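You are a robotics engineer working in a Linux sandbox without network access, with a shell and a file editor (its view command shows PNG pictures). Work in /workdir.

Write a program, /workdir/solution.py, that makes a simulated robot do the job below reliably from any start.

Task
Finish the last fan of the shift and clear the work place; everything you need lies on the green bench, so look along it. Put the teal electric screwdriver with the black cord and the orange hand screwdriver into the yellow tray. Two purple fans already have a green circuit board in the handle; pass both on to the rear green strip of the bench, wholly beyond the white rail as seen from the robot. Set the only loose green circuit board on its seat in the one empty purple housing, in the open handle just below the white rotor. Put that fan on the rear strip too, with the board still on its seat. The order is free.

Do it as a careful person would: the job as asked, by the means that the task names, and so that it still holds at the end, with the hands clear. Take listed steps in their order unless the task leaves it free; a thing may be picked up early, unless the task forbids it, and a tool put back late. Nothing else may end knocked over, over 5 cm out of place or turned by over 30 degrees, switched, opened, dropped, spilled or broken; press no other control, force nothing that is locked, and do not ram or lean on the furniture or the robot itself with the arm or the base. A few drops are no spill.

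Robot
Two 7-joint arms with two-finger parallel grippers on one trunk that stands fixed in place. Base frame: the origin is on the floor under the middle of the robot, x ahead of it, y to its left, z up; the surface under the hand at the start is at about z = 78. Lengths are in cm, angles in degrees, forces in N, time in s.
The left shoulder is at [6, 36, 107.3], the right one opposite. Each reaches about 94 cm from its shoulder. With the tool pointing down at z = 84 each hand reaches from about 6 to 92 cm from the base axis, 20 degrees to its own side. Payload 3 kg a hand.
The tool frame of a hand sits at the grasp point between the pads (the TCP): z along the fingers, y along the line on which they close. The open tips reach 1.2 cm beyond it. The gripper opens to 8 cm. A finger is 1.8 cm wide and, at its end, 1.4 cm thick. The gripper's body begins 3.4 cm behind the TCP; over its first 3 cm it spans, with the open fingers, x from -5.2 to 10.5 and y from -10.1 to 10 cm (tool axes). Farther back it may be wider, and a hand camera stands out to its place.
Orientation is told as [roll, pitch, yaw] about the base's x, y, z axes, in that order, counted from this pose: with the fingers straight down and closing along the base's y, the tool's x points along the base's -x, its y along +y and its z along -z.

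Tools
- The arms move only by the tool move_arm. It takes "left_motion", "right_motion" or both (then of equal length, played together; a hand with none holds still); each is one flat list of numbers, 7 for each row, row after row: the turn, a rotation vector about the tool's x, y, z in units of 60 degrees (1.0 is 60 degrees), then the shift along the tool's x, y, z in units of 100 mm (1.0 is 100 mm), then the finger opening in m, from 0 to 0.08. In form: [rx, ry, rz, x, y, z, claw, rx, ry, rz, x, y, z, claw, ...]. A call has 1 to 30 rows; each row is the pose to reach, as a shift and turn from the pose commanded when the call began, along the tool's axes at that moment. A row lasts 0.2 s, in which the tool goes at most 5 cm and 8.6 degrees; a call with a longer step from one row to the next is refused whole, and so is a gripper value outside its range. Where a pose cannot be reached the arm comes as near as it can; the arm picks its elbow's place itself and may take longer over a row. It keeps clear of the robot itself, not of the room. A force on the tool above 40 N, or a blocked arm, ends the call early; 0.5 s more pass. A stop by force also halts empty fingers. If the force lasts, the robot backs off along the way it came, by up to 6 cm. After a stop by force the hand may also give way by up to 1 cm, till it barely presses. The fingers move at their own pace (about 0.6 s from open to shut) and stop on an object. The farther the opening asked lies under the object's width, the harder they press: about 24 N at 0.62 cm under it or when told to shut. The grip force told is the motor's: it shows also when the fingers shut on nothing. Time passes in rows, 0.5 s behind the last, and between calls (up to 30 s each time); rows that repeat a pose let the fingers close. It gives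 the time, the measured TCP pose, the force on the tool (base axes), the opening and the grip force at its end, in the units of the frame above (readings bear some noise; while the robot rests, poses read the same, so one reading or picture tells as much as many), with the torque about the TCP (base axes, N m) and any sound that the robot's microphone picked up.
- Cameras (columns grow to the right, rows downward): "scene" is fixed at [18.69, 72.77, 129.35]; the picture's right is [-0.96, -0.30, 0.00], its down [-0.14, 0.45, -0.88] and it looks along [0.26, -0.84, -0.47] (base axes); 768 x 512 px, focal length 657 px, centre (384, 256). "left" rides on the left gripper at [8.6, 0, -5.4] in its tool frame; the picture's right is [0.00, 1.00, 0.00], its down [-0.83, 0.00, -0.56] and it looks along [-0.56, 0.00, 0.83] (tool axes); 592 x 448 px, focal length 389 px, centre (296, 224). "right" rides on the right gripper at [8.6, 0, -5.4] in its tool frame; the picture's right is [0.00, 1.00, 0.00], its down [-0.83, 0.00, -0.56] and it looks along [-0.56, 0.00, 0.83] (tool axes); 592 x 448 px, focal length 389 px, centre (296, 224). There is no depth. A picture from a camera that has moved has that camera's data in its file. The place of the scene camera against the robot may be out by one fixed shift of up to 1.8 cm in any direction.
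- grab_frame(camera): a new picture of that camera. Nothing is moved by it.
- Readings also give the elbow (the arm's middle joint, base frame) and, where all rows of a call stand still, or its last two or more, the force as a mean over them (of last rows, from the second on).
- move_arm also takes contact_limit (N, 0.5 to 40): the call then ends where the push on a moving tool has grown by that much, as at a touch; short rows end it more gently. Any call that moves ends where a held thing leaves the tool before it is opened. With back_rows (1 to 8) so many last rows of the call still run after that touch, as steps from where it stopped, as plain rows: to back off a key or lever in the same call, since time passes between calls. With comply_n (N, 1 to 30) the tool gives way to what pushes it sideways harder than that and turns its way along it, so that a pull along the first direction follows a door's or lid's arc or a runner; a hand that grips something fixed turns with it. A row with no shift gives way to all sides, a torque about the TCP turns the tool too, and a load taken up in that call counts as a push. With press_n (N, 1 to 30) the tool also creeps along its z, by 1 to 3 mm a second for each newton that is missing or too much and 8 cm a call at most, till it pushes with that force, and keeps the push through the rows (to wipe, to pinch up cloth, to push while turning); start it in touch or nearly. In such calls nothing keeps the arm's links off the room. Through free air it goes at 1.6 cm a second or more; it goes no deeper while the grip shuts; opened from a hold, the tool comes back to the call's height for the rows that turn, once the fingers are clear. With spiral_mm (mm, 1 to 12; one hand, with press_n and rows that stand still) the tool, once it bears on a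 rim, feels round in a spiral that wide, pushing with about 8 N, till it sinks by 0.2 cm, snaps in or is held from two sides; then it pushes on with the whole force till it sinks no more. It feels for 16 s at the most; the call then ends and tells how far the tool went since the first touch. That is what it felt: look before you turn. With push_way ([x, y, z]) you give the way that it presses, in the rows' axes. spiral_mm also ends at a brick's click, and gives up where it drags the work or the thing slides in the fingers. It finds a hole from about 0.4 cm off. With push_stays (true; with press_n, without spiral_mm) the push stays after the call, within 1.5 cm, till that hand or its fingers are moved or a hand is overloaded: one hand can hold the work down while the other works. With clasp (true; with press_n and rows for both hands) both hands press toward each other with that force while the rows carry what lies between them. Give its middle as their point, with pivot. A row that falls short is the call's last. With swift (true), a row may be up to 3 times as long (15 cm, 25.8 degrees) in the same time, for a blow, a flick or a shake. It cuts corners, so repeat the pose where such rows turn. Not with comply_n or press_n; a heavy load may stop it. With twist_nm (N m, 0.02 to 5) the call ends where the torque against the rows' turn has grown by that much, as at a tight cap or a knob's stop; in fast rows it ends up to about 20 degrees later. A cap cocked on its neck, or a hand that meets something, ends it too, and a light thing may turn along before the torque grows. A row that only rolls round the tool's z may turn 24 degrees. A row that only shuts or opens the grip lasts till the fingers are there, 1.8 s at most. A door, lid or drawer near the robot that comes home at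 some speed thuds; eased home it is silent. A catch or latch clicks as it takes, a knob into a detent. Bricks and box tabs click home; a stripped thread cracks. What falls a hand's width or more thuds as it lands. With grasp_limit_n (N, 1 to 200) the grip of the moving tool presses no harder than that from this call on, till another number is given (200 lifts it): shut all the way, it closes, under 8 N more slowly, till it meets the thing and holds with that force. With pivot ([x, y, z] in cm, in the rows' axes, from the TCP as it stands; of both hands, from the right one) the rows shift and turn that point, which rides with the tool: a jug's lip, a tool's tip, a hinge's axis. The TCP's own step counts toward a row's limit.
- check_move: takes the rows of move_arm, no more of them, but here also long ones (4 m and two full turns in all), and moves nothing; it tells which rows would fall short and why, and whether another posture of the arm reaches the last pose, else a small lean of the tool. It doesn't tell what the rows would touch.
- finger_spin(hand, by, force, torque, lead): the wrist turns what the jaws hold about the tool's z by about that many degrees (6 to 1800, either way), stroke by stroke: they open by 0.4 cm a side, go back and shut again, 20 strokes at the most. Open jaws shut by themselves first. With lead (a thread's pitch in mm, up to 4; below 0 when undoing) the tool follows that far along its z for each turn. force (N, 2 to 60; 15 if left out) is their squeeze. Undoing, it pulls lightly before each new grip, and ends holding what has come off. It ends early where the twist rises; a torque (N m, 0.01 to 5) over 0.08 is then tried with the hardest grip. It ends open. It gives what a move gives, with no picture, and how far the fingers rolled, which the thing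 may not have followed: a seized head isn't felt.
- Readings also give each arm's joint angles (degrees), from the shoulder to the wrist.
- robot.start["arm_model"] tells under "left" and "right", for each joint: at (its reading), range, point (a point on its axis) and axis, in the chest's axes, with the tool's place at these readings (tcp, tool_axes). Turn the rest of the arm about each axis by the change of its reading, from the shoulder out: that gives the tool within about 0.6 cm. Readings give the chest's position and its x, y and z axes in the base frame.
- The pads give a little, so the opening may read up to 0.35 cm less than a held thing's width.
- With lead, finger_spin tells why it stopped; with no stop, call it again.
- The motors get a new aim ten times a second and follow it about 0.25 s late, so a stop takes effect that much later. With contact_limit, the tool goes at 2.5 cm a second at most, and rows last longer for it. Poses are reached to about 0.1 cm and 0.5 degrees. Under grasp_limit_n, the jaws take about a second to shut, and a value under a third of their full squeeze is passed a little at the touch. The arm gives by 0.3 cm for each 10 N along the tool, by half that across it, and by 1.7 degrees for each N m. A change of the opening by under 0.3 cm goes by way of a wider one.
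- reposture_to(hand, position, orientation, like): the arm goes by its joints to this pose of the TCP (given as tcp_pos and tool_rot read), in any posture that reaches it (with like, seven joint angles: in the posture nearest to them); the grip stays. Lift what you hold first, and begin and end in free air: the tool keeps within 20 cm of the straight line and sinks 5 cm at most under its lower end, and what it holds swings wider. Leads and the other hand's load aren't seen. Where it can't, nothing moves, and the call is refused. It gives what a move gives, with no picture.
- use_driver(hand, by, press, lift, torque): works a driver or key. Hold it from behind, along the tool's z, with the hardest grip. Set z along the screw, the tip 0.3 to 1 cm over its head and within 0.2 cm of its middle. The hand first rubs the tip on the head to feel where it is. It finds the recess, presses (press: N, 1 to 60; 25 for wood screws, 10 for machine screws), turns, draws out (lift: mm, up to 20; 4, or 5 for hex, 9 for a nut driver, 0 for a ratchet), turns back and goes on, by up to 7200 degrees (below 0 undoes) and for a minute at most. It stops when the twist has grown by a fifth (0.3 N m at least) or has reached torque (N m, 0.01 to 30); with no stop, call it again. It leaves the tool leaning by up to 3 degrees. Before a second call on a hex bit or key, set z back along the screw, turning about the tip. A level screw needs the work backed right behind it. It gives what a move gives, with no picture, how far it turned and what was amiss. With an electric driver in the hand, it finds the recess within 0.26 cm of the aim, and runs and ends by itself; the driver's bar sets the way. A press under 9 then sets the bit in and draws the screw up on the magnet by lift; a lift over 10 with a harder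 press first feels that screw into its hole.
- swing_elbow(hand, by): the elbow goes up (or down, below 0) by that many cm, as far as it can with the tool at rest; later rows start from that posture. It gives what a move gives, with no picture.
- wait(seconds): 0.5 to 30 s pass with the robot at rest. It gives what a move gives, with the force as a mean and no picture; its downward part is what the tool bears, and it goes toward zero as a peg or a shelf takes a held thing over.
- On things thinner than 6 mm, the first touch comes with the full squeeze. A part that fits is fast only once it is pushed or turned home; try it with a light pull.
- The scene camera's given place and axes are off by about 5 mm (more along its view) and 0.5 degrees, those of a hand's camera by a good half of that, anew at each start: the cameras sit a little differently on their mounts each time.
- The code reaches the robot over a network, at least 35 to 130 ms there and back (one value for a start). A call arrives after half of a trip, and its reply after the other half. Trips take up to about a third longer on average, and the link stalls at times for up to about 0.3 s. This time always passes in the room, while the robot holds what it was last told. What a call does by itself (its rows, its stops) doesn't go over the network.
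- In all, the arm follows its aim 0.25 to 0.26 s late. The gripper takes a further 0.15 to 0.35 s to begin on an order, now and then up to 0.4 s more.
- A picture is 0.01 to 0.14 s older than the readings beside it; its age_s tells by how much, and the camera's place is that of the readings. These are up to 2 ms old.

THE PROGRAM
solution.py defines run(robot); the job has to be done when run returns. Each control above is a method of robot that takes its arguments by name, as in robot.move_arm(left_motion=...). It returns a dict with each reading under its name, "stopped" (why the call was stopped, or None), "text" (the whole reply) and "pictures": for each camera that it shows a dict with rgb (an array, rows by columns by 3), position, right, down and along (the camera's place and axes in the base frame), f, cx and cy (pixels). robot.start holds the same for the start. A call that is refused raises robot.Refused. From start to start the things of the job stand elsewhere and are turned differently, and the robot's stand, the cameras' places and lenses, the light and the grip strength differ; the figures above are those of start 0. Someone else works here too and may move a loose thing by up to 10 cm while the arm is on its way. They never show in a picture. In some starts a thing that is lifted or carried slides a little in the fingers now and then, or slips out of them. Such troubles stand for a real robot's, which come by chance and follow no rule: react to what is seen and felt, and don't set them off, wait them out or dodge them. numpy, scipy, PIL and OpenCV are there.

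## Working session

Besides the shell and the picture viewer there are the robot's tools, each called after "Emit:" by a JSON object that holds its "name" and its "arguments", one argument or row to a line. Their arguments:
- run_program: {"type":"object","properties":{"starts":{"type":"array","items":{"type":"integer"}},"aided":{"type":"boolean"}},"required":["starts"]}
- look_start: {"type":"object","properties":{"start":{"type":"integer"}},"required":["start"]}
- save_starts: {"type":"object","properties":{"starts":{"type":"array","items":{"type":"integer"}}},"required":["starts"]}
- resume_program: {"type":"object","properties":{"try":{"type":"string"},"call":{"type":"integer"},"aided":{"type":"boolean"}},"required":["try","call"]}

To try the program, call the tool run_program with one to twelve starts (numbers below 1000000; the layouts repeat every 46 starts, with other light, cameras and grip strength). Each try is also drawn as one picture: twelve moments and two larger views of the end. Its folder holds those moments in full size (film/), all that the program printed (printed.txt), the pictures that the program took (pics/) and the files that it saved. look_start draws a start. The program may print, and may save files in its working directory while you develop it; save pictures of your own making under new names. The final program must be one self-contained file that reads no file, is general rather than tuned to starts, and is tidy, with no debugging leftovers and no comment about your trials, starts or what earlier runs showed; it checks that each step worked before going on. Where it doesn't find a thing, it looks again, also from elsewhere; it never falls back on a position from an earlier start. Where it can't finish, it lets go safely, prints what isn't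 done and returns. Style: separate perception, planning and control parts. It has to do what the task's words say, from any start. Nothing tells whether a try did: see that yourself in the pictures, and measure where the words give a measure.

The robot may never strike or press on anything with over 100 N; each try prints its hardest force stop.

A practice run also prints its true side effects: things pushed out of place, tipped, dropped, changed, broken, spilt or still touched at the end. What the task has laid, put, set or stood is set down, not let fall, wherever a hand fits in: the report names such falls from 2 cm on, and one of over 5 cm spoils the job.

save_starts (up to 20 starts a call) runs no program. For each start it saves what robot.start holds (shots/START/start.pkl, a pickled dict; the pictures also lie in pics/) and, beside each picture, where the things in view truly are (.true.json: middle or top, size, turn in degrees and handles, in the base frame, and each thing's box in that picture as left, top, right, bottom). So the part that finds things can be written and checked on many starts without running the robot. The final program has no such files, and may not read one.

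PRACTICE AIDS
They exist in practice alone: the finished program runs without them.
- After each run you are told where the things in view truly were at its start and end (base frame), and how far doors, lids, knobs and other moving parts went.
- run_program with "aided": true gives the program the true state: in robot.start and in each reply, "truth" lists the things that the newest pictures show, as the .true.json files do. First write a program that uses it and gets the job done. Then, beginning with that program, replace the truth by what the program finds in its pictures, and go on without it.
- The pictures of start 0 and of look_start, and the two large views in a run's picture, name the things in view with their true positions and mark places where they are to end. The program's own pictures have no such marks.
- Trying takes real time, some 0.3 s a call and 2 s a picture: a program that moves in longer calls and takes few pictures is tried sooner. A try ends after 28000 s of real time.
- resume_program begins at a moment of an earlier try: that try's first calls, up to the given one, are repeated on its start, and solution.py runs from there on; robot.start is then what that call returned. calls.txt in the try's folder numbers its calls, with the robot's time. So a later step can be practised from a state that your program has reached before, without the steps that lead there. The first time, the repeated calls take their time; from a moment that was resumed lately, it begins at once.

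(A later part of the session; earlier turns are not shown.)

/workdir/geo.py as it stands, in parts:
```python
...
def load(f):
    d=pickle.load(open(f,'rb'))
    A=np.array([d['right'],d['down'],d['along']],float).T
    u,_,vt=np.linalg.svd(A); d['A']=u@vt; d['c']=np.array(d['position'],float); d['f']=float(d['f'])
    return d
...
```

```bash
cd /workdir; cat src/d_plan.py src/e_control.py; cat dev_lib.py dev_x.py
```

```text
# ----------------------------------------------------------------------------------------------
# Planning
# ----------------------------------------------------------------------------------------------

class Kinematics:
    """One arm's reach, with its elbow up."""
    MARGINS = np.array([10.0, 10.0, 10.0, 6.0, 10.0, 10.0, 10.0])
    LEAST_ELBOW_BEND = 45.0

    def __init__(self, start, side):
        model = start["arm_model"][side]
        chest, axes = np.array(start["chest position"], float), np.array(start["chest axes"], float)
        self.sense = 1.0 if side == "right" else -1.0
        self.zero = np.array(model["at"], float)
        self.limits = np.array(model["range"], float)
        self.points = np.array(model["point"]) @ axes + chest
        self.axes = np.array(model["axis"]) @ axes
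        self.tcp = np.array(model["tcp"]) @ axes + chest
        self.tool_axes = (np.array(model["tool_axes"]) @ axes).T
        self.shoulder = self.points[0]

    def forward(self, joints):
        """The tool's place and axes, and its Jacobian with lengths in units of 30 cm."""
        turns = Rotation.from_rotvec(self.axes * (joints - self.zero)[:, None], degrees=True).as_matrix()
        rot, shift, points, axes = np.eye(3), np.zeros(3), [], []
        for point, axis, turn in zip(self.points, self.axes, turns):
            points.append(rot @ point + shift)
            axes.append(rot @ axis)
            shift = shift + rot @ (point - turn @ point)
            rot = rot @ turn
        tcp, axes = rot @ self.tcp + shift, np.array(axes)
        return tcp, rot @ self.tool_axes, np.vstack([np.cross(axes, tcp - points).T / 30.0, axes.T])

    def azimuth(self, pos):
        return np.degrees(np.arctan2(pos[1] - self.shoulder[1], pos[0] - self.shoulder[0]))

    def unwound(self, tool):
        """The same pose, with its yaw counted the way round that the last joint can go."""
        middle = self.azimuth(tool.pos) - self.sense * self.limits[6].mean()
        return replace(tool, yaw=middle + wrap(tool.yaw - middle))

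    def inverse(self, tool):
        azimuth, axes = self.azimuth(tool.pos), tool.tool_axes
        last = self.sense * (azimuth - self.unwound(tool).yaw)
        joints = np.array([self.sense * azimuth, 10.0, 0.0, 115.0, 0.0, 75.0, last])
        for _ in range(25):
            tcp, rot, jacobian = self.forward(joints)
            error = np.r_[(tool.pos - tcp) / 30.0, Rotation.from_matrix(axes @ rot.T).as_rotvec()]
            if np.linalg.norm(error) < 2e-3:
                return joints
            jacobian[:, 2] = 0.0
            step = jacobian.T @ np.linalg.solve(jacobian @ jacobian.T + 1e-3 * np.eye(6), error)
            joints = joints + np.degrees(step) * min(1.0, 0.4 / np.abs(step).max())
        return None

    def slack(self, *tools):
        """The least room, in degrees, that any joint has left at these poses; below 0 if out of reach."""
        least = np.inf
        for tool in tools:
            joints = self.inverse(tool)
            if joints is None:
                return -90.0
            room = np.minimum(joints - self.limits[:, 0], self.limits[:, 1] - joints) - self.MARGINS
            least = min(least, room.min(), joints[3] - self.LEAST_ELBOW_BEND)
            if least < 0:
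                break
        return least

    def swing(self, start, goal, step, turn):
        """Poses from start to goal along which the joints turn evenly, and never sink below both ends."""
        first, last = self.inverse(start), self.inverse(goal)
        if first is None or last is None:
            return straight(start, goal, step, turn)
        floor, count = min(start.pos[2], goal.pos[2]), 1
        while True:
            places = [self.forward(first + (last - first) * k / count) for k in range(1, count)]
            poses = [Pose.of([*tcp[:2], max(tcp[2], floor)], axes @ TOOL_DOWN) for tcp, axes, _ in places] + [goal]
            longest = max(max(distance(a, b) / step, turn_between(a, b) / turn) for a, b in zip([start] + poses, poses))
            longest = max(longest, abs(last[6] - first[6]) / count / 90.0)
            if longest <= 1.0:
                return poses
            count = int(count * longest) + 1


def straight(start, goal, step, turn):
    """Evenly spaced poses on the straight line from start to goal."""
    change = Rotation.from_matrix(start.rot.T @ goal.rot).as_rotvec()
    count = int(max(distance(start, goal) / step, turn_between(start, goal) / turn)) + 1
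    return [Pose.of(start.pos + (goal.pos - start.pos) * k / count, start.rot @ Rotation.from_rotvec(change * k / count).as_matrix())
            for k in range(1, count + 1)]


def viewpoint(target, span, yaw, slant=0.0):
    """The tool pose whose camera looks at a point, slant degrees off the vertical."""
    tool = pose(0, 0, 0, yaw, CAMERA_LEAN - slant)
    return tool.shifted(np.asarray(target) - tool.tool_axes @ (CAMERA_OFFSET + CAMERA_AXIS * span))



# ----------------------------------------------------------------------------------------------
# Control
# ----------------------------------------------------------------------------------------------

class Trouble(Exception):
    """A step did not go as planned."""


class Slipped(Trouble):
    """The held thing left the fingers."""


class Touched(Trouble):
    """The hand met something."""


class Arm:
    """Moves one hand, and keeps track of where it was told to be (aim) and where it is (tool)."""
    ROWS_A_CALL = 20

    def __init__(self, robot, side):
        self.robot, self.side = robot, side
        self.kinematics = Kinematics(robot.start, side)
        self.mount = np.zeros(6)
        self.opening = 8.0
        self.read(robot.start)
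        self.aim = self.tool

    def read(self, reply):
        roll, pitch, yaw = reply[f"{self.side}_tool_rot"]
        self.tool = pose(*reply[f"{self.side}_tcp_pos"], yaw, pitch, roll)
        self.width = reply[f"{self.side}_gripper_width"]
        self.force = np.array(reply[f"{self.side}_wrist_force"], float)
        self.joints = np.array(reply[f"{self.side}_joint angles"], float)
        return reply

    def picture(self):
        reply = self.robot.grab_frame(camera=self.side)
        return View(reply["pictures"][self.side], self.tool, self.width, self.mount)

    def play(self, poses, **limits):
        """Run through poses that lie one row apart."""
        for first in range(0, len(poses), self.ROWS_A_CALL):
            part, axes, rows = poses[first:first + self.ROWS_A_CALL], self.aim.tool_axes, []
            for tool in part:
                turn = Rotation.from_matrix(axes.T @ tool.tool_axes).as_rotvec(degrees=True)
                rows += [*(turn / 60.0), *((tool.pos - self.aim.pos) @ axes / 10.0), self.opening / 100.0]
            stopped = self.read(self.robot.move_arm(**{f"{self.side}_motion": [float(v) for v in rows]}, **limits))["stopped"]
            arrived = not stopped and distance(self.tool, part[-1]) < 1.0 and turn_between(self.tool, part[-1]) < 5.0
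            self.aim = part[-1] if arrived else self.tool
            if stopped:
                raise (Slipped if "left the tool" in stopped else Touched)(stopped)
            if not arrived:
                raise Trouble(f"the {self.side} arm fell short")

    def move(self, *goals, step=4.0, turn=7.5, **limits):
        """Go through the goals in straight lines."""
        poses = [self.aim]
        for goal in goals:
            poses += straight(poses[-1], goal, step, turn)
        self.play(poses[1:], **limits)

    def travel(self, goal, height=TRAVEL_Z, step=4.0, turn=7.5):
        """Rise to a free height, swing over to above the goal, and sink to it."""
        start, end = (tool.at_height(max(tool.pos[2], height)) for tool in (self.aim, goal))
        self.play(straight(self.aim, start, step, turn) + self.kinematics.swing(start, end, step, turn)
                  + straight(end, goal, step, turn))

    def settle(self, goal, within=0.04, tries=8):
        """Take out what is left between the measured pose and the goal."""
        for _ in range(tries):
            if distance(self.tool, goal) < within and turn_between(self.tool, goal) < 10.0 * within:
                return
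            turned = goal.rot @ self.tool.rot.T @ self.aim.rot
            self.play([Pose.of(self.aim.pos + goal.pos - self.tool.pos, turned)] * 2)

    def fingers(self, opening, force=200):
        """Open or shut the fingers and wait till they stand."""
        self.opening = opening
        for _ in range(4):
            before = self.width
            self.play([self.aim] * 4, grasp_limit_n=force)
            if min(abs(self.width - opening), abs(self.width - before)) < 0.1:
                return

import pickle, time
TR={}
_picture=Arm.picture
def picture(arm,name=None):
    r=arm.robot.grab_frame(camera=arm.side); p=r['pictures'][arm.side]
    for o in r.get('truth') or []: TR[o['name']]=o
    if name:
        d={k:np.array(p[k]) for k in ['rgb','position','right','down','along','f','cx','cy']}
        d.update(truth=r.get('truth'),side=arm.side,width=arm.width,tool=[*arm.tool.pos,arm.tool.yaw,arm.tool.pitch,arm.tool.roll],mount=arm.mount.copy())
        pickle.dump(d,open(name+'.pkl','wb'))
    return View(p,arm.tool,arm.width,arm.mount)
Arm.picture=picture
LOG=open('log.txt','w')
def log(*a): print(*a,file=LOG,flush=True)
def fmt(p): return '(%.3f %.3f %.3f | %.1f %.1f %.1f)'%(*p.pos,p.yaw,p.pitch,p.roll)
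def near(p,r): return lambda pts: np.linalg.norm(pts-p[:2],axis=1)<r
def look(arm,target,span,yaw,slant,name=None):
    for dy in (0,20,-20,40,-40,60,-60,90,-90,130,-130,180):
        v=viewpoint(target,span,yaw+dy,slant)
        if arm.kinematics.slack(v,v.at_height(max(v.pos[2],TRAVEL_Z)))>0:
            arm.travel(v); return arm.picture(name)
    raise Trouble('no view')
def slide(edges,v,F,rng=0.9,st=0.07):
    g=np.arange(-rng,rng+.01,st); sh=np.array([[x,y,0] for x in g for y in g]); s=np.zeros(len(sh))
    for e in edges:
        a,b=(v.sample(e.layer,v.project(F.world(e.points+k*e.normals)[None]+sh[:,None])) for k in (.05,-.05))
        s+=np.clip(a-b,-.15,.15).sum(1)
    return F.shifted(sh[s.argmax()])
def calibrate(arm,F):
    vs=[look(arm,F.world([0,-0.5,3]),16,F.yaw+dy,sl) for dy,sl in ((180,0),(90,25),(0,0),(-90,25))]
    singles=[snap_outline(FAN.edges,[v],F,0.9,LEVEL) for v in vs]
    P=np.vstack([e.points for e in FAN.edges])[::5]
    uv=[v.project(f.pose.world(P)) for v,f in zip(vs,singles)]
    x=least_squares(lambda x: np.r_[np.concatenate([(v.project(pose(x[0],x[1],78,x[2]).world(P),x[3:])-u).ravel() for v,u in zip(vs,uv)]),x[3:]*[3,3,3,30,30,30]],np.r_[F.pos[:2],F.yaw,np.zeros(6)]).x
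    arm.mount[:]=x[3:]
    f=fit_outline(FAN.edges,vs,pose(x[0],x[1],78,x[2]),FLAT,(.12,.07,.05),True)
    log('cal',[round(s.support,2) for s in singles],round(f.support,2),arm.mount.round(2))
    return f.pose
def refit(arm,F,yaw,name=None,edges=FAN.edges):
    arm.opening=8.0
    v=look(arm,F.world([0,-0.5,3]),16,yaw,0,name)
    sc,p=search(FAN,[v],near(F.world([*HEAD,0]),8))[0]
    f=snap_outline(edges,[v],p,0.7,LEVEL,(-3,0,3))
    log('fan',round(sc,2),round(f.support,2),fmt(F.inverse()@f.pose))
    return f.pose,v
def tlog(F,*names):
    for n in names:
        o=TR.get(n)
        if o: log('   T',n,F.local(o['centre']).round(2),None if 'yaw' not in o else round(wrap(o['yaw']-F.yaw)),o.get('tilt'),o.get('foot_top_z'))
def reds(v,F,z=4.0):
    r,c=np.nonzero((v.layers['red']>0.5)&v.clear)
    return F.local(v.onto_level(np.c_[c,r],F.pos[2]+z))
ANCH={1:np.array([0.92,1.12,3.55]),-1:np.array([-0.7,1.12,3.55])}
def lead_path(F,side,x,flip,sweep,yaw,lift=27,pull=0.0,y=-1.2):
    pinch=pose(x,y,3.72+TIP_LENGTH,90+flip)
    rel=pose(*ANCH[side]).inverse()@pinch
    up=[pose(*ANCH[side],0,0,-a)@rel for a in np.linspace(0,lift,6)]
    out=[]
    for t in np.linspace(0,1,int(sweep/5)+1)[1:]:
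        tip=pose(*ANCH[side],side*sweep*t,0,-lift)@rel.shifted([0,-pull*t,0])@pose(0,0,-0.9)
        out.append(replace(tip,yaw=tip.yaw-side*(sweep-yaw)*t)@pose(0,0,0.9))
    return [F@p for p in up+out]
def path_slack(arm,path):
    q=[arm.kinematics.inverse(p) for p in path[::3]+path[-1:]]
    return -99 if any(a is None for a in q) or np.abs(np.diff(q,axis=0)).max()>60 else arm.kinematics.slack(*path[::3],path[-1])
def do_lead(arm,F,v,side,sweep,yaw,gap=0.18,**kw):
    p=reds(v,F); p=p[(abs(p[:,1]+1.2)<0.9)&(p[:,0]*side>0)&(abs(p[:,0])<2.2)]
    x=p[:,0].mean()
    paths=[lead_path(F,side,x,fl,sweep,yaw,**kw) for fl in (0,180)]
    sl=[path_slack(arm,p) for p in paths]; path=paths[int(np.argmax(sl))]; log('lead',side,x.round(2),len(p),np.round(sl))
    arm.opening=1.2
    arm.travel(path[0].raised(2.0))
    arm.move(path[0].raised(0.15),step=0.4); arm.settle(path[0],0.07,3); arm.picture(f'at{side}')
    arm.fingers(gap); w=arm.width
    arm.move(*path[1:6]); arm.picture(f'up{side}')
    arm.move(*path[6:]); arm.picture(f'out{side}'); log('  w',w,arm.width); tlog(F,'current fan housing')
    arm.fingers(1.0); arm.move(arm.aim.raised(2.5),step=0.6)
    F,v=refit(arm,F,F.yaw,f'f{side}'); tlog(F,'wide display plug' if side>0 else 'narrow motor plug')
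    p=reds(v,F,3.75); p=p[(p[:,0]*side>0)&(p[:,0]>-1.55)&(p[:,0]<1.9)&(p[:,1]<1.5)&(p[:,1]>-3)]; log('  lowest y',p[:,1].min().round(2) if len(p) else None)
    return F,v
def begin(robot):
    arms={s:Arm(robot,s) for s in ('left','right')}
    L,R=arms['left'],arms['right']
    for o in robot.start['truth']: TR[o['name']]=o
    park={'left':pose(42,58,112),'right':pose(42,-58,112)}
    L.travel(park['left']); R.travel(pose(40,-10,116,0,20)); R.picture()
    o=TR['current fan housing']; F=pose(*o['centre'][:2],78,o['yaw'])
    arm=R
    if TR['circuit board']['centre'][1]+F.pos[1]>0: R.travel(park['right']); arm=L
    return arm,calibrate(arm,F)
def pick_board(arm,F,gx=-0.4,gz=0.95):
    arm.opening=4
    for k in range(2):
        o=TR['circuit board']; v=look(arm,o['centre'],18,o['yaw']+180,0)
    o=TR['circuit board']
    sc,p=search(BOARD,[v],near(np.array(o['centre']),2))[0]
    f=snap_outline(BOARD.edges,[v],p@BOARD.rest,0.3,LEVEL); B=f.pose; log('board',round(sc,2),round(f.support,2),fmt(B))
    grips=[pose(gx,0,gz,fl) for fl in (180,0)]
    G=max(grips,key=lambda g:min(15,arm.kinematics.slack(B@g,F@SEAT@g)))
    arm.travel((B@G).raised(5)); v2=arm.picture('hover')
    f=fit_outline(BOARD.edges,[v,v2],B,LEVEL); log('board hover',round(f.support,2),fmt(f.pose)); B=f.pose
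    arm.move((B@G).raised(0.3),contact_limit=5); arm.settle(B@G,0.06); arm.picture('pre')
    arm.fingers(0,8); log('width',arm.width,arm.force); arm.picture('grip')
    arm.move(arm.aim.raised(2),step=0.5)
    return G
def over_seat(arm,F,G):
    over=F@SEAT@G
    arm.travel(over.raised(8)); v1=arm.picture('o8')
    arm.move(over.raised(3)); v2=arm.picture('o3')
    h=fit_outline(BOARD.edges,[v2],arm.tool@G.inverse(),np.array([1,1,1,0,1,0])); G2=(arm.tool.inverse()@h.pose).inverse(); log('held',round(h.support,2),fmt(G2),fmt(G)); G2=G
    for vs in ([v2],[v1]):
        f=fit_outline(FAN.edges,vs,F,LEVEL); log('fan under',round(f.support,2),fmt(F.inverse()@f.pose))
    return f.pose,G2
def drop(arm,F2,G2,off=(0,0,1.1),gap=3.5):
    goal=F2@SEAT.shifted(off)@G2
    arm.move(goal.raised(0.2),step=0.5); arm.settle(goal,0.025); log('at',fmt(goal.inverse()@arm.tool),arm.force); arm.picture('drop0')
    arm.fingers(gap); arm.picture('drop1')
    arm.move(arm.aim.raised(3),step=0.6)
def check(arm,F):
    F,v=refit(arm,F,F.yaw,'end0',FAN_SHELL); v2=look(arm,F.world([0,-0.5,3]),15,F.yaw+90,25,'end1')
    f=fit_outline(FAN_SHELL,[v,v2],F,LEVEL)
    b=snap_outline(BOARD.edges,[v,v2],F@SEAT,0.4,FREE); log('seated',round(b.support,2),fmt((f.pose@SEAT).inverse()@b.pose)); tlog(F,'circuit board')
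def resume(robot,f):
    d=pickle.load(open('/workdir/runs/'+f+'.pkl','rb')); arm=Arm(robot,d['side']); arm.mount[:]=d['mount']; arm.opening=arm.width
    for o in d['truth']+list(robot.start.get('truth') or []): TR[o['name']]=o
    o=TR['current fan housing']; return arm,pose(*o['centre'][:2],78,o['yaw'])
def pick_socket(arm,F,B0,gx=-0.95,gz=0.22):
    arm.opening=1.7
    v=look(arm,B0,18,TR['circuit board']['yaw']+180,0); B0=TR['circuit board']['centre']; v=look(arm,B0,18,TR['circuit board']['yaw']+180,0)
    sc,p=search(BOARD,[v],near(np.array(B0),2))[0]
    f=snap_outline(BOARD.edges,[v],p@BOARD.rest,0.3,LEVEL); B=f.pose; log('board',round(sc,2),round(f.support,2),fmt(B))
    grips=[pose(gx,-0.6,gz+TIP_LENGTH,fl) for fl in (180,0)]
    G=max(grips,key=lambda g:min(0,arm.kinematics.slack(B@g,F@SEAT@g)))
    arm.travel((B@G).raised(4)); v2=arm.picture('hover')
    f=fit_outline(BOARD.edges,[v,v2],B,LEVEL); log('board hover',round(f.support,2),fmt(f.pose)); B=f.pose
    arm.move(B@G.raised(0.5),contact_limit=5); arm.settle(B@G.raised(0.5),0.08); arm.move(B@G); arm.settle(B@G,0.06); arm.picture('pre')
    arm.fingers(0,8); log('width',arm.width,arm.force); arm.picture('grip')
    arm.move(arm.aim.raised(2),step=0.5)
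    return G
def edge_pose(ex,dy,ez,pitch): return pose(ex,-0.76+dy,ez,0,pitch)@pose(-1.61,0,0.1)
def pick2(arm,F,path,gx=-0.9,gz=0.28,force=12):
    arm.opening=1.7
    for k in range(2):
        B0=TR['circuit board']['centre']; v=look(arm,B0,18,TR['circuit board']['yaw']+180,0)
    sc,p=search(BOARD,[v],near(np.array(B0),2))[0]
    f=snap_outline(BOARD.edges,[v],p@BOARD.rest,0.3,LEVEL); B=f.pose; log('board',round(sc,2),round(f.support,2),fmt(B))
    grips=[pose(gx,-0.6,gz+TIP_LENGTH,fl) for fl in (180,0)]
    sl=[arm.kinematics.slack(B@g,*[F@p@g for p in path]) for g in grips]; log('slack',np.round(sl))
    G=grips[int(np.argmax(np.minimum(sl,0)))]
    v1=look(arm,B.pos,14,B.yaw+90,35,'bside')
    arm.travel((B@G).raised(4)); v2=arm.picture('hover')
    f=fit_outline(BOARD.edges,[v,v1,v2],B,FREE); log('board hover',round(f.support,2),fmt(f.pose)); B=f.pose
    arm.move(B@G.raised(0.5),contact_limit=5); arm.settle(B@G.raised(0.5),0.08); arm.move(B@G); arm.settle(B@G,0.06); arm.picture('pre')
    log('pre',fmt(B.inverse()@arm.tool))
    arm.fingers(0,force); log('width',arm.width,arm.force,fmt(B.inverse()@arm.tool)); arm.picture('grip')
    arm.move(arm.aim.raised(2),step=0.5)
    return G
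def watch(arm,F,G,name):
    v=arm.picture(name)
    f=snap_outline(FAN_SHELL,[v],F,0.4,FLAT); log(name,'fan',round(f.support,2),fmt(F.inverse()@f.pose),arm.force)
    o=TR['circuit board']; b=F.inverse()@arm.tool@G.inverse(); log('    board',fmt(b),F.local(o['centre']).round(2),o.get('tilt'))
    return f.pose if f.support>0.5 else F
def corner(cx,cy,cz,pitch,roll,yaw=0): return pose(cx,cy,cz,yaw,pitch,roll)@pose(-1.61,1.42,0.1)
def find_board(arm):
    for k in range(2):
        B0=TR['circuit board']['centre']; v=look(arm,B0,16,TR['circuit board']['yaw']+180,0)
    sc,p=search(BOARD,[v],near(np.array(B0),2))[0]
    f=snap_outline(BOARD.edges,[v],p@BOARD.rest,0.3,LEVEL); B=f.pose
    v1=look(arm,B.pos,14,B.yaw+120,35,'bside'); v2=look(arm,B.pos,14,B.yaw+240,35,'bside2')
    f=fit_outline(BOARD.edges,[v,v1,v2],B,FREE); log('board',round(f.support,2),fmt(f.pose)); return f.pose
def pick3(arm,F,path,gx=-0.9,gz=0.3,probe=False):
    for attempt in range(3):
        arm.opening=1.5
        B=find_board(arm); pickle.dump([*B.pos,B.yaw,B.pitch,B.roll],open(f'B{attempt}.pk','wb'))
        grips=[pose(gx,-0.6,gz+TIP_LENGTH,fl) for fl in (180,0)]
        sl=[arm.kinematics.slack(B@g,*[F@p@g for p in path]) for g in grips]; log('slack',np.round(sl))
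        G=grips[int(np.argmax(np.minimum(sl,0)))]
        arm.travel(B@G.raised(2)); arm.move(B@G.raised(0.4),step=0.5); arm.settle(B@G.raised(0.4),0.08,3); arm.picture(f'ref{attempt}')
        if probe and attempt==0:
            for h in (0.2,0.12,0.06,0,-0.05,-0.1,-0.15,0.2):
                arm.play([Pose.of(arm.aim.pos+(B@G.raised(h)).pos-arm.tool.pos,arm.aim.rot)]*2); arm.picture(); log('  probe',h,fmt(B.inverse()@arm.tool),TR['circuit board']['tilt'],arm.force)
        arm.move(B@G,step=0.15); arm.settle(B@G,0.05); arm.picture('pre')
        log('pre',fmt(B.inverse()@arm.tool),TR['circuit board']['tilt'])
        arm.fingers(0,6); arm.picture('grip'); log('width',arm.width,arm.force,fmt(B.inverse()@arm.tool),TR['circuit board']['tilt'])
        arm.fingers(0,14); log('width',arm.width)
        arm.move(arm.aim.raised(2),step=0.5)
        if arm.width>0.7: return G
def find_board(arm,tag=''):
    while True:
        B0=TR['circuit board']['centre']; v=look(arm,B0,16,TR['circuit board']['yaw']+180,0)
        if np.linalg.norm(np.subtract(B0,TR['circuit board']['centre']))<1: break
    sc,p=search(BOARD,[v],near(np.array(B0),2))[0]
    f=snap_outline(BOARD.edges,[v],p@BOARD.rest,0.3,LEVEL); B=f.pose
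    v1=look(arm,B.pos,14,B.yaw+130,35,'bside'+tag); v2=look(arm,B.pos,14,B.yaw+230,35,'bsidf'+tag)
    f=max((fit_outline(BOARD.edges,[v,v1,v2],replace(B,pitch=p,roll=r),FREE) for p,r in ((12,0),(0,8),(0,-8))),key=lambda f:f.support)
    pickle.dump([*f.pose.pos,f.pose.yaw,f.pose.pitch,f.pose.roll],open(f'B{tag}.pk','wb'))
    log('board',round(f.support,2),fmt(f.pose)); return f.pose
def grip_trial(arm,k,gx,gz,force):
    arm.opening=1.5
    B=find_board(arm,str(k))
    grips=[pose(gx,-0.6,gz+TIP_LENGTH,fl) for fl in (180,0)]
    sl=[arm.kinematics.slack(B@g) for g in grips]
    G=grips[int(np.argmax(np.minimum(sl,0)))]
    arm.travel(B@G.raised(2)); arm.move(B@G.raised(0.45),step=0.5); arm.settle(B@G.raised(0.45),0.06,3); arm.picture(f'ref{k}')
    arm.play([replace(arm.aim,pos=arm.aim.pos-B.rot[:,2]*h) for h in (.15,.3,.4,.45)]); arm.picture()
    txt=f'  TRIAL {gx} {gz} {force} pre {fmt(B.inverse()@arm.tool)} tilt {TR["circuit board"]["tilt"]} F {arm.force[2]}'
    try:
        arm.fingers(0,force); txt+=f' w {arm.width} F {arm.force[2]}'
        arm.move(arm.aim.raised(2),step=0.5); arm.fingers(0,16); arm.picture(f'held{k}'); txt+=f' w {arm.width} tilt {TR["circuit board"]["tilt"]} z {TR["circuit board"]["centre"][2]}'
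        arm.move(arm.aim.raised(-1.85),step=0.5)
    except Trouble as e: txt+=' LOST'
    log(txt)
    try: arm.fingers(1.5)
    except Trouble: pass
    arm.move(arm.aim.raised(3),step=1)
G0=pose(-1.1,-0.6,0.28,0,-6)@pose(0,0,TIP_LENGTH,180)
def begin2(robot,path):
    arms={s:Arm(robot,s) for s in ('left','right')}
    L,R=arms['left'],arms['right']
    for o in robot.start['truth']: TR[o['name']]=o
    park={'left':pose(42,58,112),'right':pose(42,-58,112)}
    L.travel(park['left']); R.travel(pose(40,-10,116,0,20)); R.picture()
    o=TR['current fan housing']; F=pose(*o['centre'][:2],78,o['yaw'])
    o=TR['circuit board']; B=pose(*o['centre'][:2],78.44,o['yaw'],12)
    sl=[a.kinematics.slack(B@G0,*[F@p@G0 for p in path]) for a in (L,R)]; log('slack',np.round(sl))
    arm=R
    if sl[0]>sl[1]: R.travel(park['right']); arm=L
    return arm,calibrate(arm,F)
def pick4(arm):
    for attempt in range(3):
        arm.opening=1.5
        B=find_board(arm,str(attempt)); G=G0
        arm.travel(B@G.raised(2)); arm.move(B@G.raised(0.45),step=0.5); arm.settle(B@G.raised(0.45),0.06,3)
        arm.move(B@G,step=0.15); arm.settle(B@G,0.06,3); arm.picture('pre')
        log('pre',fmt((B@G).inverse()@arm.tool),TR['circuit board']['tilt'])
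        arm.fingers(0,8); log('width',arm.width,arm.force)
        arm.move(arm.aim.raised(2),step=0.5); arm.fingers(0,16)
        if arm.width>0.7: return G
def held(arm,v,G):
    f=snap_outline(HELD_BOARD,[v],arm.tool@G.inverse(),0.2,FREE); G2=f.pose.inverse()@arm.tool
    log('    held',round(f.support,2),fmt(G2)); return G2 if f.support>0.6 else G
def watch(arm,F,G,name):
    v=arm.picture(name)
    f=snap_outline(FAN_SHELL,[v],F,0.6,FLAT,(-3,0,3)); log(name,'fan',round(f.support,2),fmt(F.inverse()@f.pose),arm.force)
    o=TR['circuit board']; b=F.inverse()@arm.tool@G.inverse(); log('    board',fmt(b),F.local(o['centre']).round(2),o.get('tilt'))
    return (f.pose if f.support>0.5 else F),held(arm,v,G)
def run(robot):
    path=[corner(*p) for p in [(0.2,-2.0,5.5,30,8),(0.2,-2.0,3.35,30,8),(0.7,-2.0,3.2,25,8),(1.45,-2.0,3.2,20,8),(1.5,-2.05,3.65,15,0),(2.15,-2.6,3.74,12,0),(2.15,-2.6,3.74,-3,0),(1.88,-2.0,3.7,-3,0)]]
    end=[corner(*p) for p in [(1.9,-1.95,3.48,-5,6),(1.85,-2.3,3.45,-5,6),(1.8,-2.5,3.12,0,0)]]
    arm,F=begin2(robot,path)
    G=pick4(arm)
    arm.travel(F@path[0]@G); arm.settle(F@path[0]@G,0.08,2); _,G=watch(arm,F,G,'s0'); F0=F
    for k,p in enumerate(path[1:]):
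        arm.move(F@p@G,step=0.25,turn=2); arm.settle(F@p@G,0.08,2); F1,G1=watch(arm,F,G,f's{k+1}'); tlog(F0,'current fan housing')
        if k>=5: F,G=F1,G1
    for k,p in enumerate(end):
        arm.move(F@p@G,step=0.1,turn=1.5); watch(arm,F,G,f't{k}')
    arm.fingers(1.3); arm.picture('t3'); arm.move(arm.aim.raised(3),step=0.4)
    check(arm,F)
```

```bash
cd /workdir; cat dv.py sh.py; sed -n 1,60p t9.py; ls shots | head -30; ls runs | tail -30; ls runs/012_start2 | head -50
```

```text
import pickle, glob, numpy as np, cv2, re
def runs(lo=11,hi=21): return [d for d in sorted(glob.glob('runs/*')) if lo<=int(d[5:8])<=hi]
def ld(f): return pickle.load(open(f,'rb'))
def sheet(out,ims,cols,sc=1):
    ims=[i if i.ndim==3 else np.dstack([i]*3) for i in ims]
    ims=[cv2.resize(np.ascontiguousarray(i[:,:,::-1]).astype(np.uint8),None,fx=sc,fy=sc,interpolation=cv2.INTER_AREA if sc<1 else cv2.INTER_CUBIC) for i in ims]
    h=max(i.shape[0] for i in ims); w=max(i.shape[1] for i in ims)
    ims=[cv2.copyMakeBorder(i,0,h-i.shape[0]+2,0,w-i.shape[1]+2,cv2.BORDER_CONSTANT) for i in ims]
    while len(ims)%cols: ims.append(ims[0]*0)
    cv2.imwrite(out,np.vstack([np.hstack(ims[k:k+cols]) for k in range(0,len(ims),cols)]))
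import os
def build(*parts):
    g={'__name__':'dvm'}; import sys,types
    m=types.ModuleType('dvm'); sys.modules['dvm']=m
    exec(''.join(open(f'src/{p}.py').read() for p in parts),m.__dict__); return m
def T(d,name):
    for o in d['truth'] or []:
        if o['name']==name: return o
def rectify(v,F,z,x0,x1,y0,y1,res):
    X,Y=np.meshgrid(np.arange(x0,x1,res)+res/2,np.arange(y1,y0,-res)-res/2)
    uv=v.project(F.world(np.dstack([X,Y,X*0+z]))).astype(np.float32)
    return cv2.remap(v.rgb,uv[...,0],uv[...,1],cv2.INTER_CUBIC)
def grid(im,x0,x1,y0,y1,res,g=0.5,a=.25):
    im=np.ascontiguousarray(im.astype(np.uint8)); ov=im.copy()
    for t in np.arange(np.ceil(x0/g)*g,x1,g):
        u=int(round((t-x0)/res-.5)); cv2.line(ov,(u,0),(u,im.shape[0]),(255,255,0),1); cv2.putText(im,'%g'%t,(u+2,12),0,.4,(255,255,0),1)
    for t in np.arange(np.ceil(y0/g)*g,y1,g):
        v=int(round((y1-t)/res-.5)); cv2.line(ov,(0,v),(im.shape[1],v),(255,255,0),1); cv2.putText(im,'%g'%t,(2,v-2),0,.4,(255,255,0),1)
    return cv2.addWeighted(im,1-a,ov,a,0)
def overlay(S,v,edges,P,box,sc,col=(255,0,255)):
    x0,x1,y0,y1=box
    im=cv2.resize(v.rgb[y0:y1,x0:x1],None,fx=sc,fy=sc,interpolation=cv2.INTER_CUBIC)
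    for e in edges:
        for u in v.project(P.world(e.points)): cv2.circle(im,(int((u[0]+.5-x0)*sc),int((u[1]+.5-y0)*sc)),1,col,-1)
    return im
def view(S,d,m=None): return S.View(d,S.pose(*d['tool']),d['width'],np.zeros(6) if m is None else m)
def tool(S,d): return S.pose(*d['tool'])
from dv import *
import sys
# sh.py cols scale crop(x0,x1,y0,y1|-) files...
cols=int(sys.argv[1]); sc=float(sys.argv[2]); c=[0,592,0,448] if sys.argv[3]=='-' else list(map(int,sys.argv[3].split(',')))
ims=[]
for f in sys.argv[4:]:
    im=ld(f)['rgb'] if f.endswith('pkl') else cv2.imread(f)[:,:,::-1]
    im=np.ascontiguousarray(im[c[2]:c[3],c[0]:c[1]]); cv2.putText(im,f.split('_start')[-1][:-4],(3,14),0,.5,(255,255,0),1); ims.append(im)
sheet('v/a.png',ims,cols,sc)
# per-edge refinement
from dv import *
import sys
S=build('a_head','b_models','c0_view','c1_fit')
def report(edges,data,reach=0.07):
    for e in edges:
        A=[];b=[];W=[];n=0
        circ=np.ptp(e.normals,axis=0).max()>0.01
        for v,F in data:
            px,nm,w,seen=S.find_edge(v,e,F,reach); p0=v.project(F.world(e.points))
            cols=[e.normals,S.UP]+([[1,0,0],[0,1,0]] if circ else [])
            A.append(np.array([np.sum((v.project(F.world(e.points+0.01*np.array(c)))-p0)*nm,1)/.01 for c in cols]).T); b.append(np.sum((px-p0)*nm,1)); W.append(w); n+=seen.sum()
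        A=np.vstack(A); b=np.concatenate(b); W=np.concatenate(W); x=np.zeros(A.shape[1])
        for k in range(6):
            w=W/(1+((A@x-b)/.5)**2); x=np.linalg.solve((A.T*w)@A+np.eye(len(x))*30,(A.T*w)@b)
        r=A@x-b
        c=e.points.mean(0); 
        print(f"{e.layer:8s} at {c.round(2)} n {e.normals[0].round(1)[:2] if not circ else 'ring'} dn {x[0]:+.3f} dz {x[1]:+.3f} {x[2:].round(3) if circ else ''} w {W.sum()/max(n,1):.2f} med {np.median(abs(r[W>.2])):.2f} ok {((abs(r)<1.2)&(W>.2)).sum()/max(n,1):.2f}")
if __name__=='__main__':
    cal=ld('cal.pkl'); data=[]
    for (r,side),(p,yaw,m) in cal.items():
        if abs(m).max()>1.2: continue
        for f in sorted(glob.glob(f'{r}/fan_{side}?.pkl')):
            d=ld(f); data.append((S.View(d,m,d['width']),S.Pose(p,yaw)))
    report(S.FAN.edges,data)
    top=[(v,F) for v,F in data if v.camera()[1][2,2]<-0.99]
    a=(-2.6,2.6,-3,2.2,0.007)
    ims=[grid(np.clip(np.mean([rectify(v,F,z,*a) for v,F in top],0)*1.6-90,0,255),*a) for z in (3.04,3.62)]
    sheet('v/a.png',ims,2)
0
1
10
11
12
13
14
15
16
17
18
19
2
3
4
5
6
7
8
9
011_start1
012_start10
012_start11
012_start15
012_start17
012_start2
012_start3
012_start4
012_start5
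012_start7
012_start8
013_start0
013_start2
014_start2
015_start0
015_start2
015_start3
016_start0
017_start0
018_start0
018_start2
018_start3
019_start0
019_start2
020_start0
020_start3
021_start2
021_start4
022_start2
022_start4
board_l0.pkl
board_l1.pkl
board_r0.pkl
board_r1.pkl
calls.txt
done_l0.pkl
electric_l0.pkl
fan_l0.pkl
fan_l1.pkl
fan_l2.pkl
fan_l3.pkl
fan_r0.pkl
fan_r1.pkl
fan_r2.pkl
fan_r3.pkl
film
film.png
hand_l0.pkl
log.txt
pics
printed.txt
solution.py
survey-10.pkl
survey-42.pkl
survey16.pkl
survey44.pkl
```

View /workdir/start0/pics/000_scene.png

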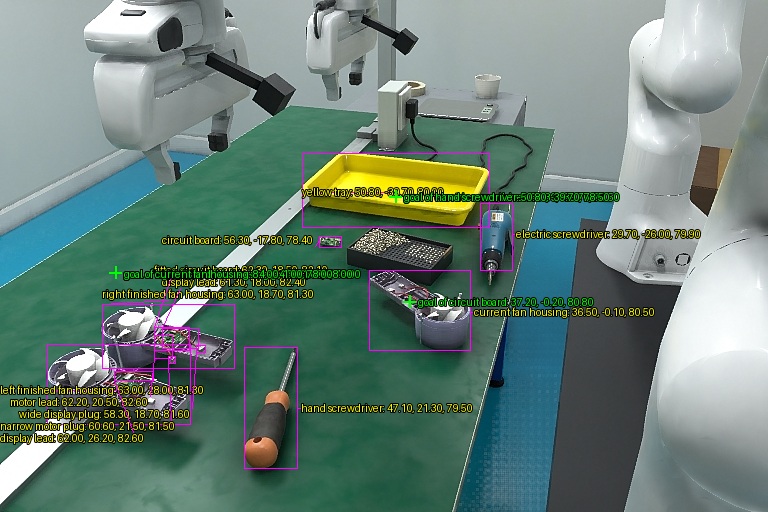

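```bash
cd /workdir; python sh.py 2 1 - runs/012_start3/survey44.pkl runs/012_start3/survey16.pkl runs/012_start3/survey-10.pkl runs/012_start3/survey-42.pkl; cat > t31.py <<'E'
import json,glob
for s in range(20):
    T={}
    for f in glob.glob(f'shots/{s}/**/*.true.json',recursive=True):
        j=json.load(open(f))
        L=j if isinstance(j,list) else j.get('things') or j.get('truth') or list(j.values())[0]
        for o in L: T[o['name']]=o
    if s==0: print({k:(v.get('size')) for k,v in T.items()})
    def g(n):
        o=T.get(n)
        return '     -      ' if not o else '%5.1f %5.1f %4s'%(o['centre'][0],o['centre'][1],round(o['yaw']) if 'yaw' in o else '')
    print('%2d'%s,'|'.join(g(n) for n in ['right finished fan housing','left finished fan housing','current fan housing','circuit board','hand screwdriver','electric screwdriver','yellow tray']))
E
python t31.py
```

```text
{'electric screwdriver': [5.2, 3.8, 22.6], 'yellow tray': [22.0, 32.0, 4.0], 'hand screwdriver': [20.4, 3.4, 3.1], 'right finished fan housing': [7.8, 16.7, 5.0], 'rear bench strip': [170.0, 26.0], 'left finished fan housing': [7.8, 16.7, 5.0], 'circuit board': [3.5, 2.8, 0.9], 'current fan board seat': [3.8, 2.9], 'current fan housing': [7.8, 16.7, 5.0], 'display lead': None, 'motor lead': None, 'wide display plug': [0.5, 0.8, 0.7], 'fitted circuit board': [3.5, 2.8, 0.9], 'narrow motor plug': [0.5, 0.6, 0.7]}
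 0  63.0  18.7  -93| 63.0  28.0  -96| 36.5  -0.1   56| 56.3 -17.8 -155| 47.1  21.3  -76| 29.7 -26.0    7| 50.8 -39.7  -91
 1  63.0  18.7  -93| 63.0  28.0  -96| 42.0  -0.8   83| 43.3   8.2  -77| 28.2  21.5  -91| 29.7 -26.0    7| 50.8 -39.7  -91
 2  68.0  18.7  -93| 68.0  28.0  -96| 47.0   2.5  132| 60.7  -1.1 -145| 55.1  30.9   89| 34.8 -25.9    7| 54.6 -41.8  -10
 3  63.0  18.7  -93| 63.0  28.0  -96| 34.8   1.4  -91| 53.5   0.7  171| 42.9  17.9  -84| 29.8 -25.9    7| 51.9 -39.9  171
 4  68.0  28.7  -93| 68.0  38.0  -96| 46.4  14.4  -68| 61.8   8.0  147| 43.9  32.3 -175| 34.7 -16.0    7| 55.8 -29.7  -91
 5  68.0  23.7  -93| 68.0  33.0  -96| 49.5   7.4 -135| 60.0  -7.8 -173| 43.4  21.9   -8| 34.7 -21.0    7| 58.8 -36.6  176
 6  63.0  18.7  -93| 63.0  28.0  -96| 38.2   9.8 -170| 46.7  10.2  -77| 47.3  36.3  -88| 29.7 -26.0    7| 50.8 -39.7  -91
 7  68.0  23.7  -93| 68.0  33.0  -96| 47.8  11.3 -124| 61.9 -12.7   79| 51.9  35.0   96| 34.7 -21.0    7| 55.8 -34.7  -91
 8  68.0  28.7  -93| 68.0  38.0  -96| 38.6  11.8  -35| 61.9  14.2   77| 45.1  31.7    3| 34.7 -16.0    7| 55.8 -29.7  -91
 9  68.0  28.7  -93| 68.0  38.0  -96| 40.2  12.9 -110| 59.9   3.8  172| 40.6  28.1    0| 34.7 -16.0    7| 54.7 -33.6  173
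10  58.0  23.7  -93| 58.0  33.0  -96| 26.3   6.8    1| 52.8  10.7 -113| 37.8  29.9  -74| 24.7 -20.9    7| 46.0 -38.1  178
11  58.0  33.7  -93| 58.0  43.0  -96| 32.8  15.0  -89| 41.8  22.4  -97| 35.1  34.9   28| 24.8 -10.9    7| 44.8 -23.0  179
12  58.0  23.7  -93| 58.0  33.0  -96| 29.7   7.6  -88| 51.6 -11.9 -173| 29.5  23.0  128| 24.7 -20.9    7| 45.5 -37.3  -93
13  58.0  23.7  -93| 58.0  33.0  -96| 30.2   4.0 -107| 49.4  -7.7   91| 29.6  17.5 -160| 24.8 -20.9    7| 45.8 -34.6  -91
14  63.0  18.7  -93| 63.0  28.0  -96| 37.8   0.0  -89| 52.2  -0.6   68| 35.7  16.2   67| 29.7 -26.0    7| 50.8 -39.7  -91
15  58.0  23.7  -93| 58.0  33.0  -96| 39.4   4.4  -99| 50.5 -12.8   -1| 43.8  21.6 -102| 24.7 -20.9    7| 45.8 -34.7  -91
16  58.0  23.7  -93| 58.0  33.0  -96| 35.0   2.5   94| 48.0  14.3  -22| 39.3  23.5   88| 24.7 -20.9    7| 45.8 -34.7  -91
17  68.0  18.7  -93| 68.0  28.0  -96| 42.8   0.0  -89| 62.8  10.1  133| 41.5  14.3  -46| 34.7 -26.0    7| 55.8 -39.7  -91
18  68.0  23.7  -93| 68.0  33.0  -96| 38.4   9.2 -142| 57.0   1.2   96| 40.3  25.4 -172| 34.7 -21.0    7| 55.8 -34.7  -91
19  68.0  23.7  -93| 68.0  33.0  -96| 39.8  13.4   79| 49.1   1.0   22| 55.7  26.5   89| 34.7 -21.0    7| 55.8 -34.7  -91
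```

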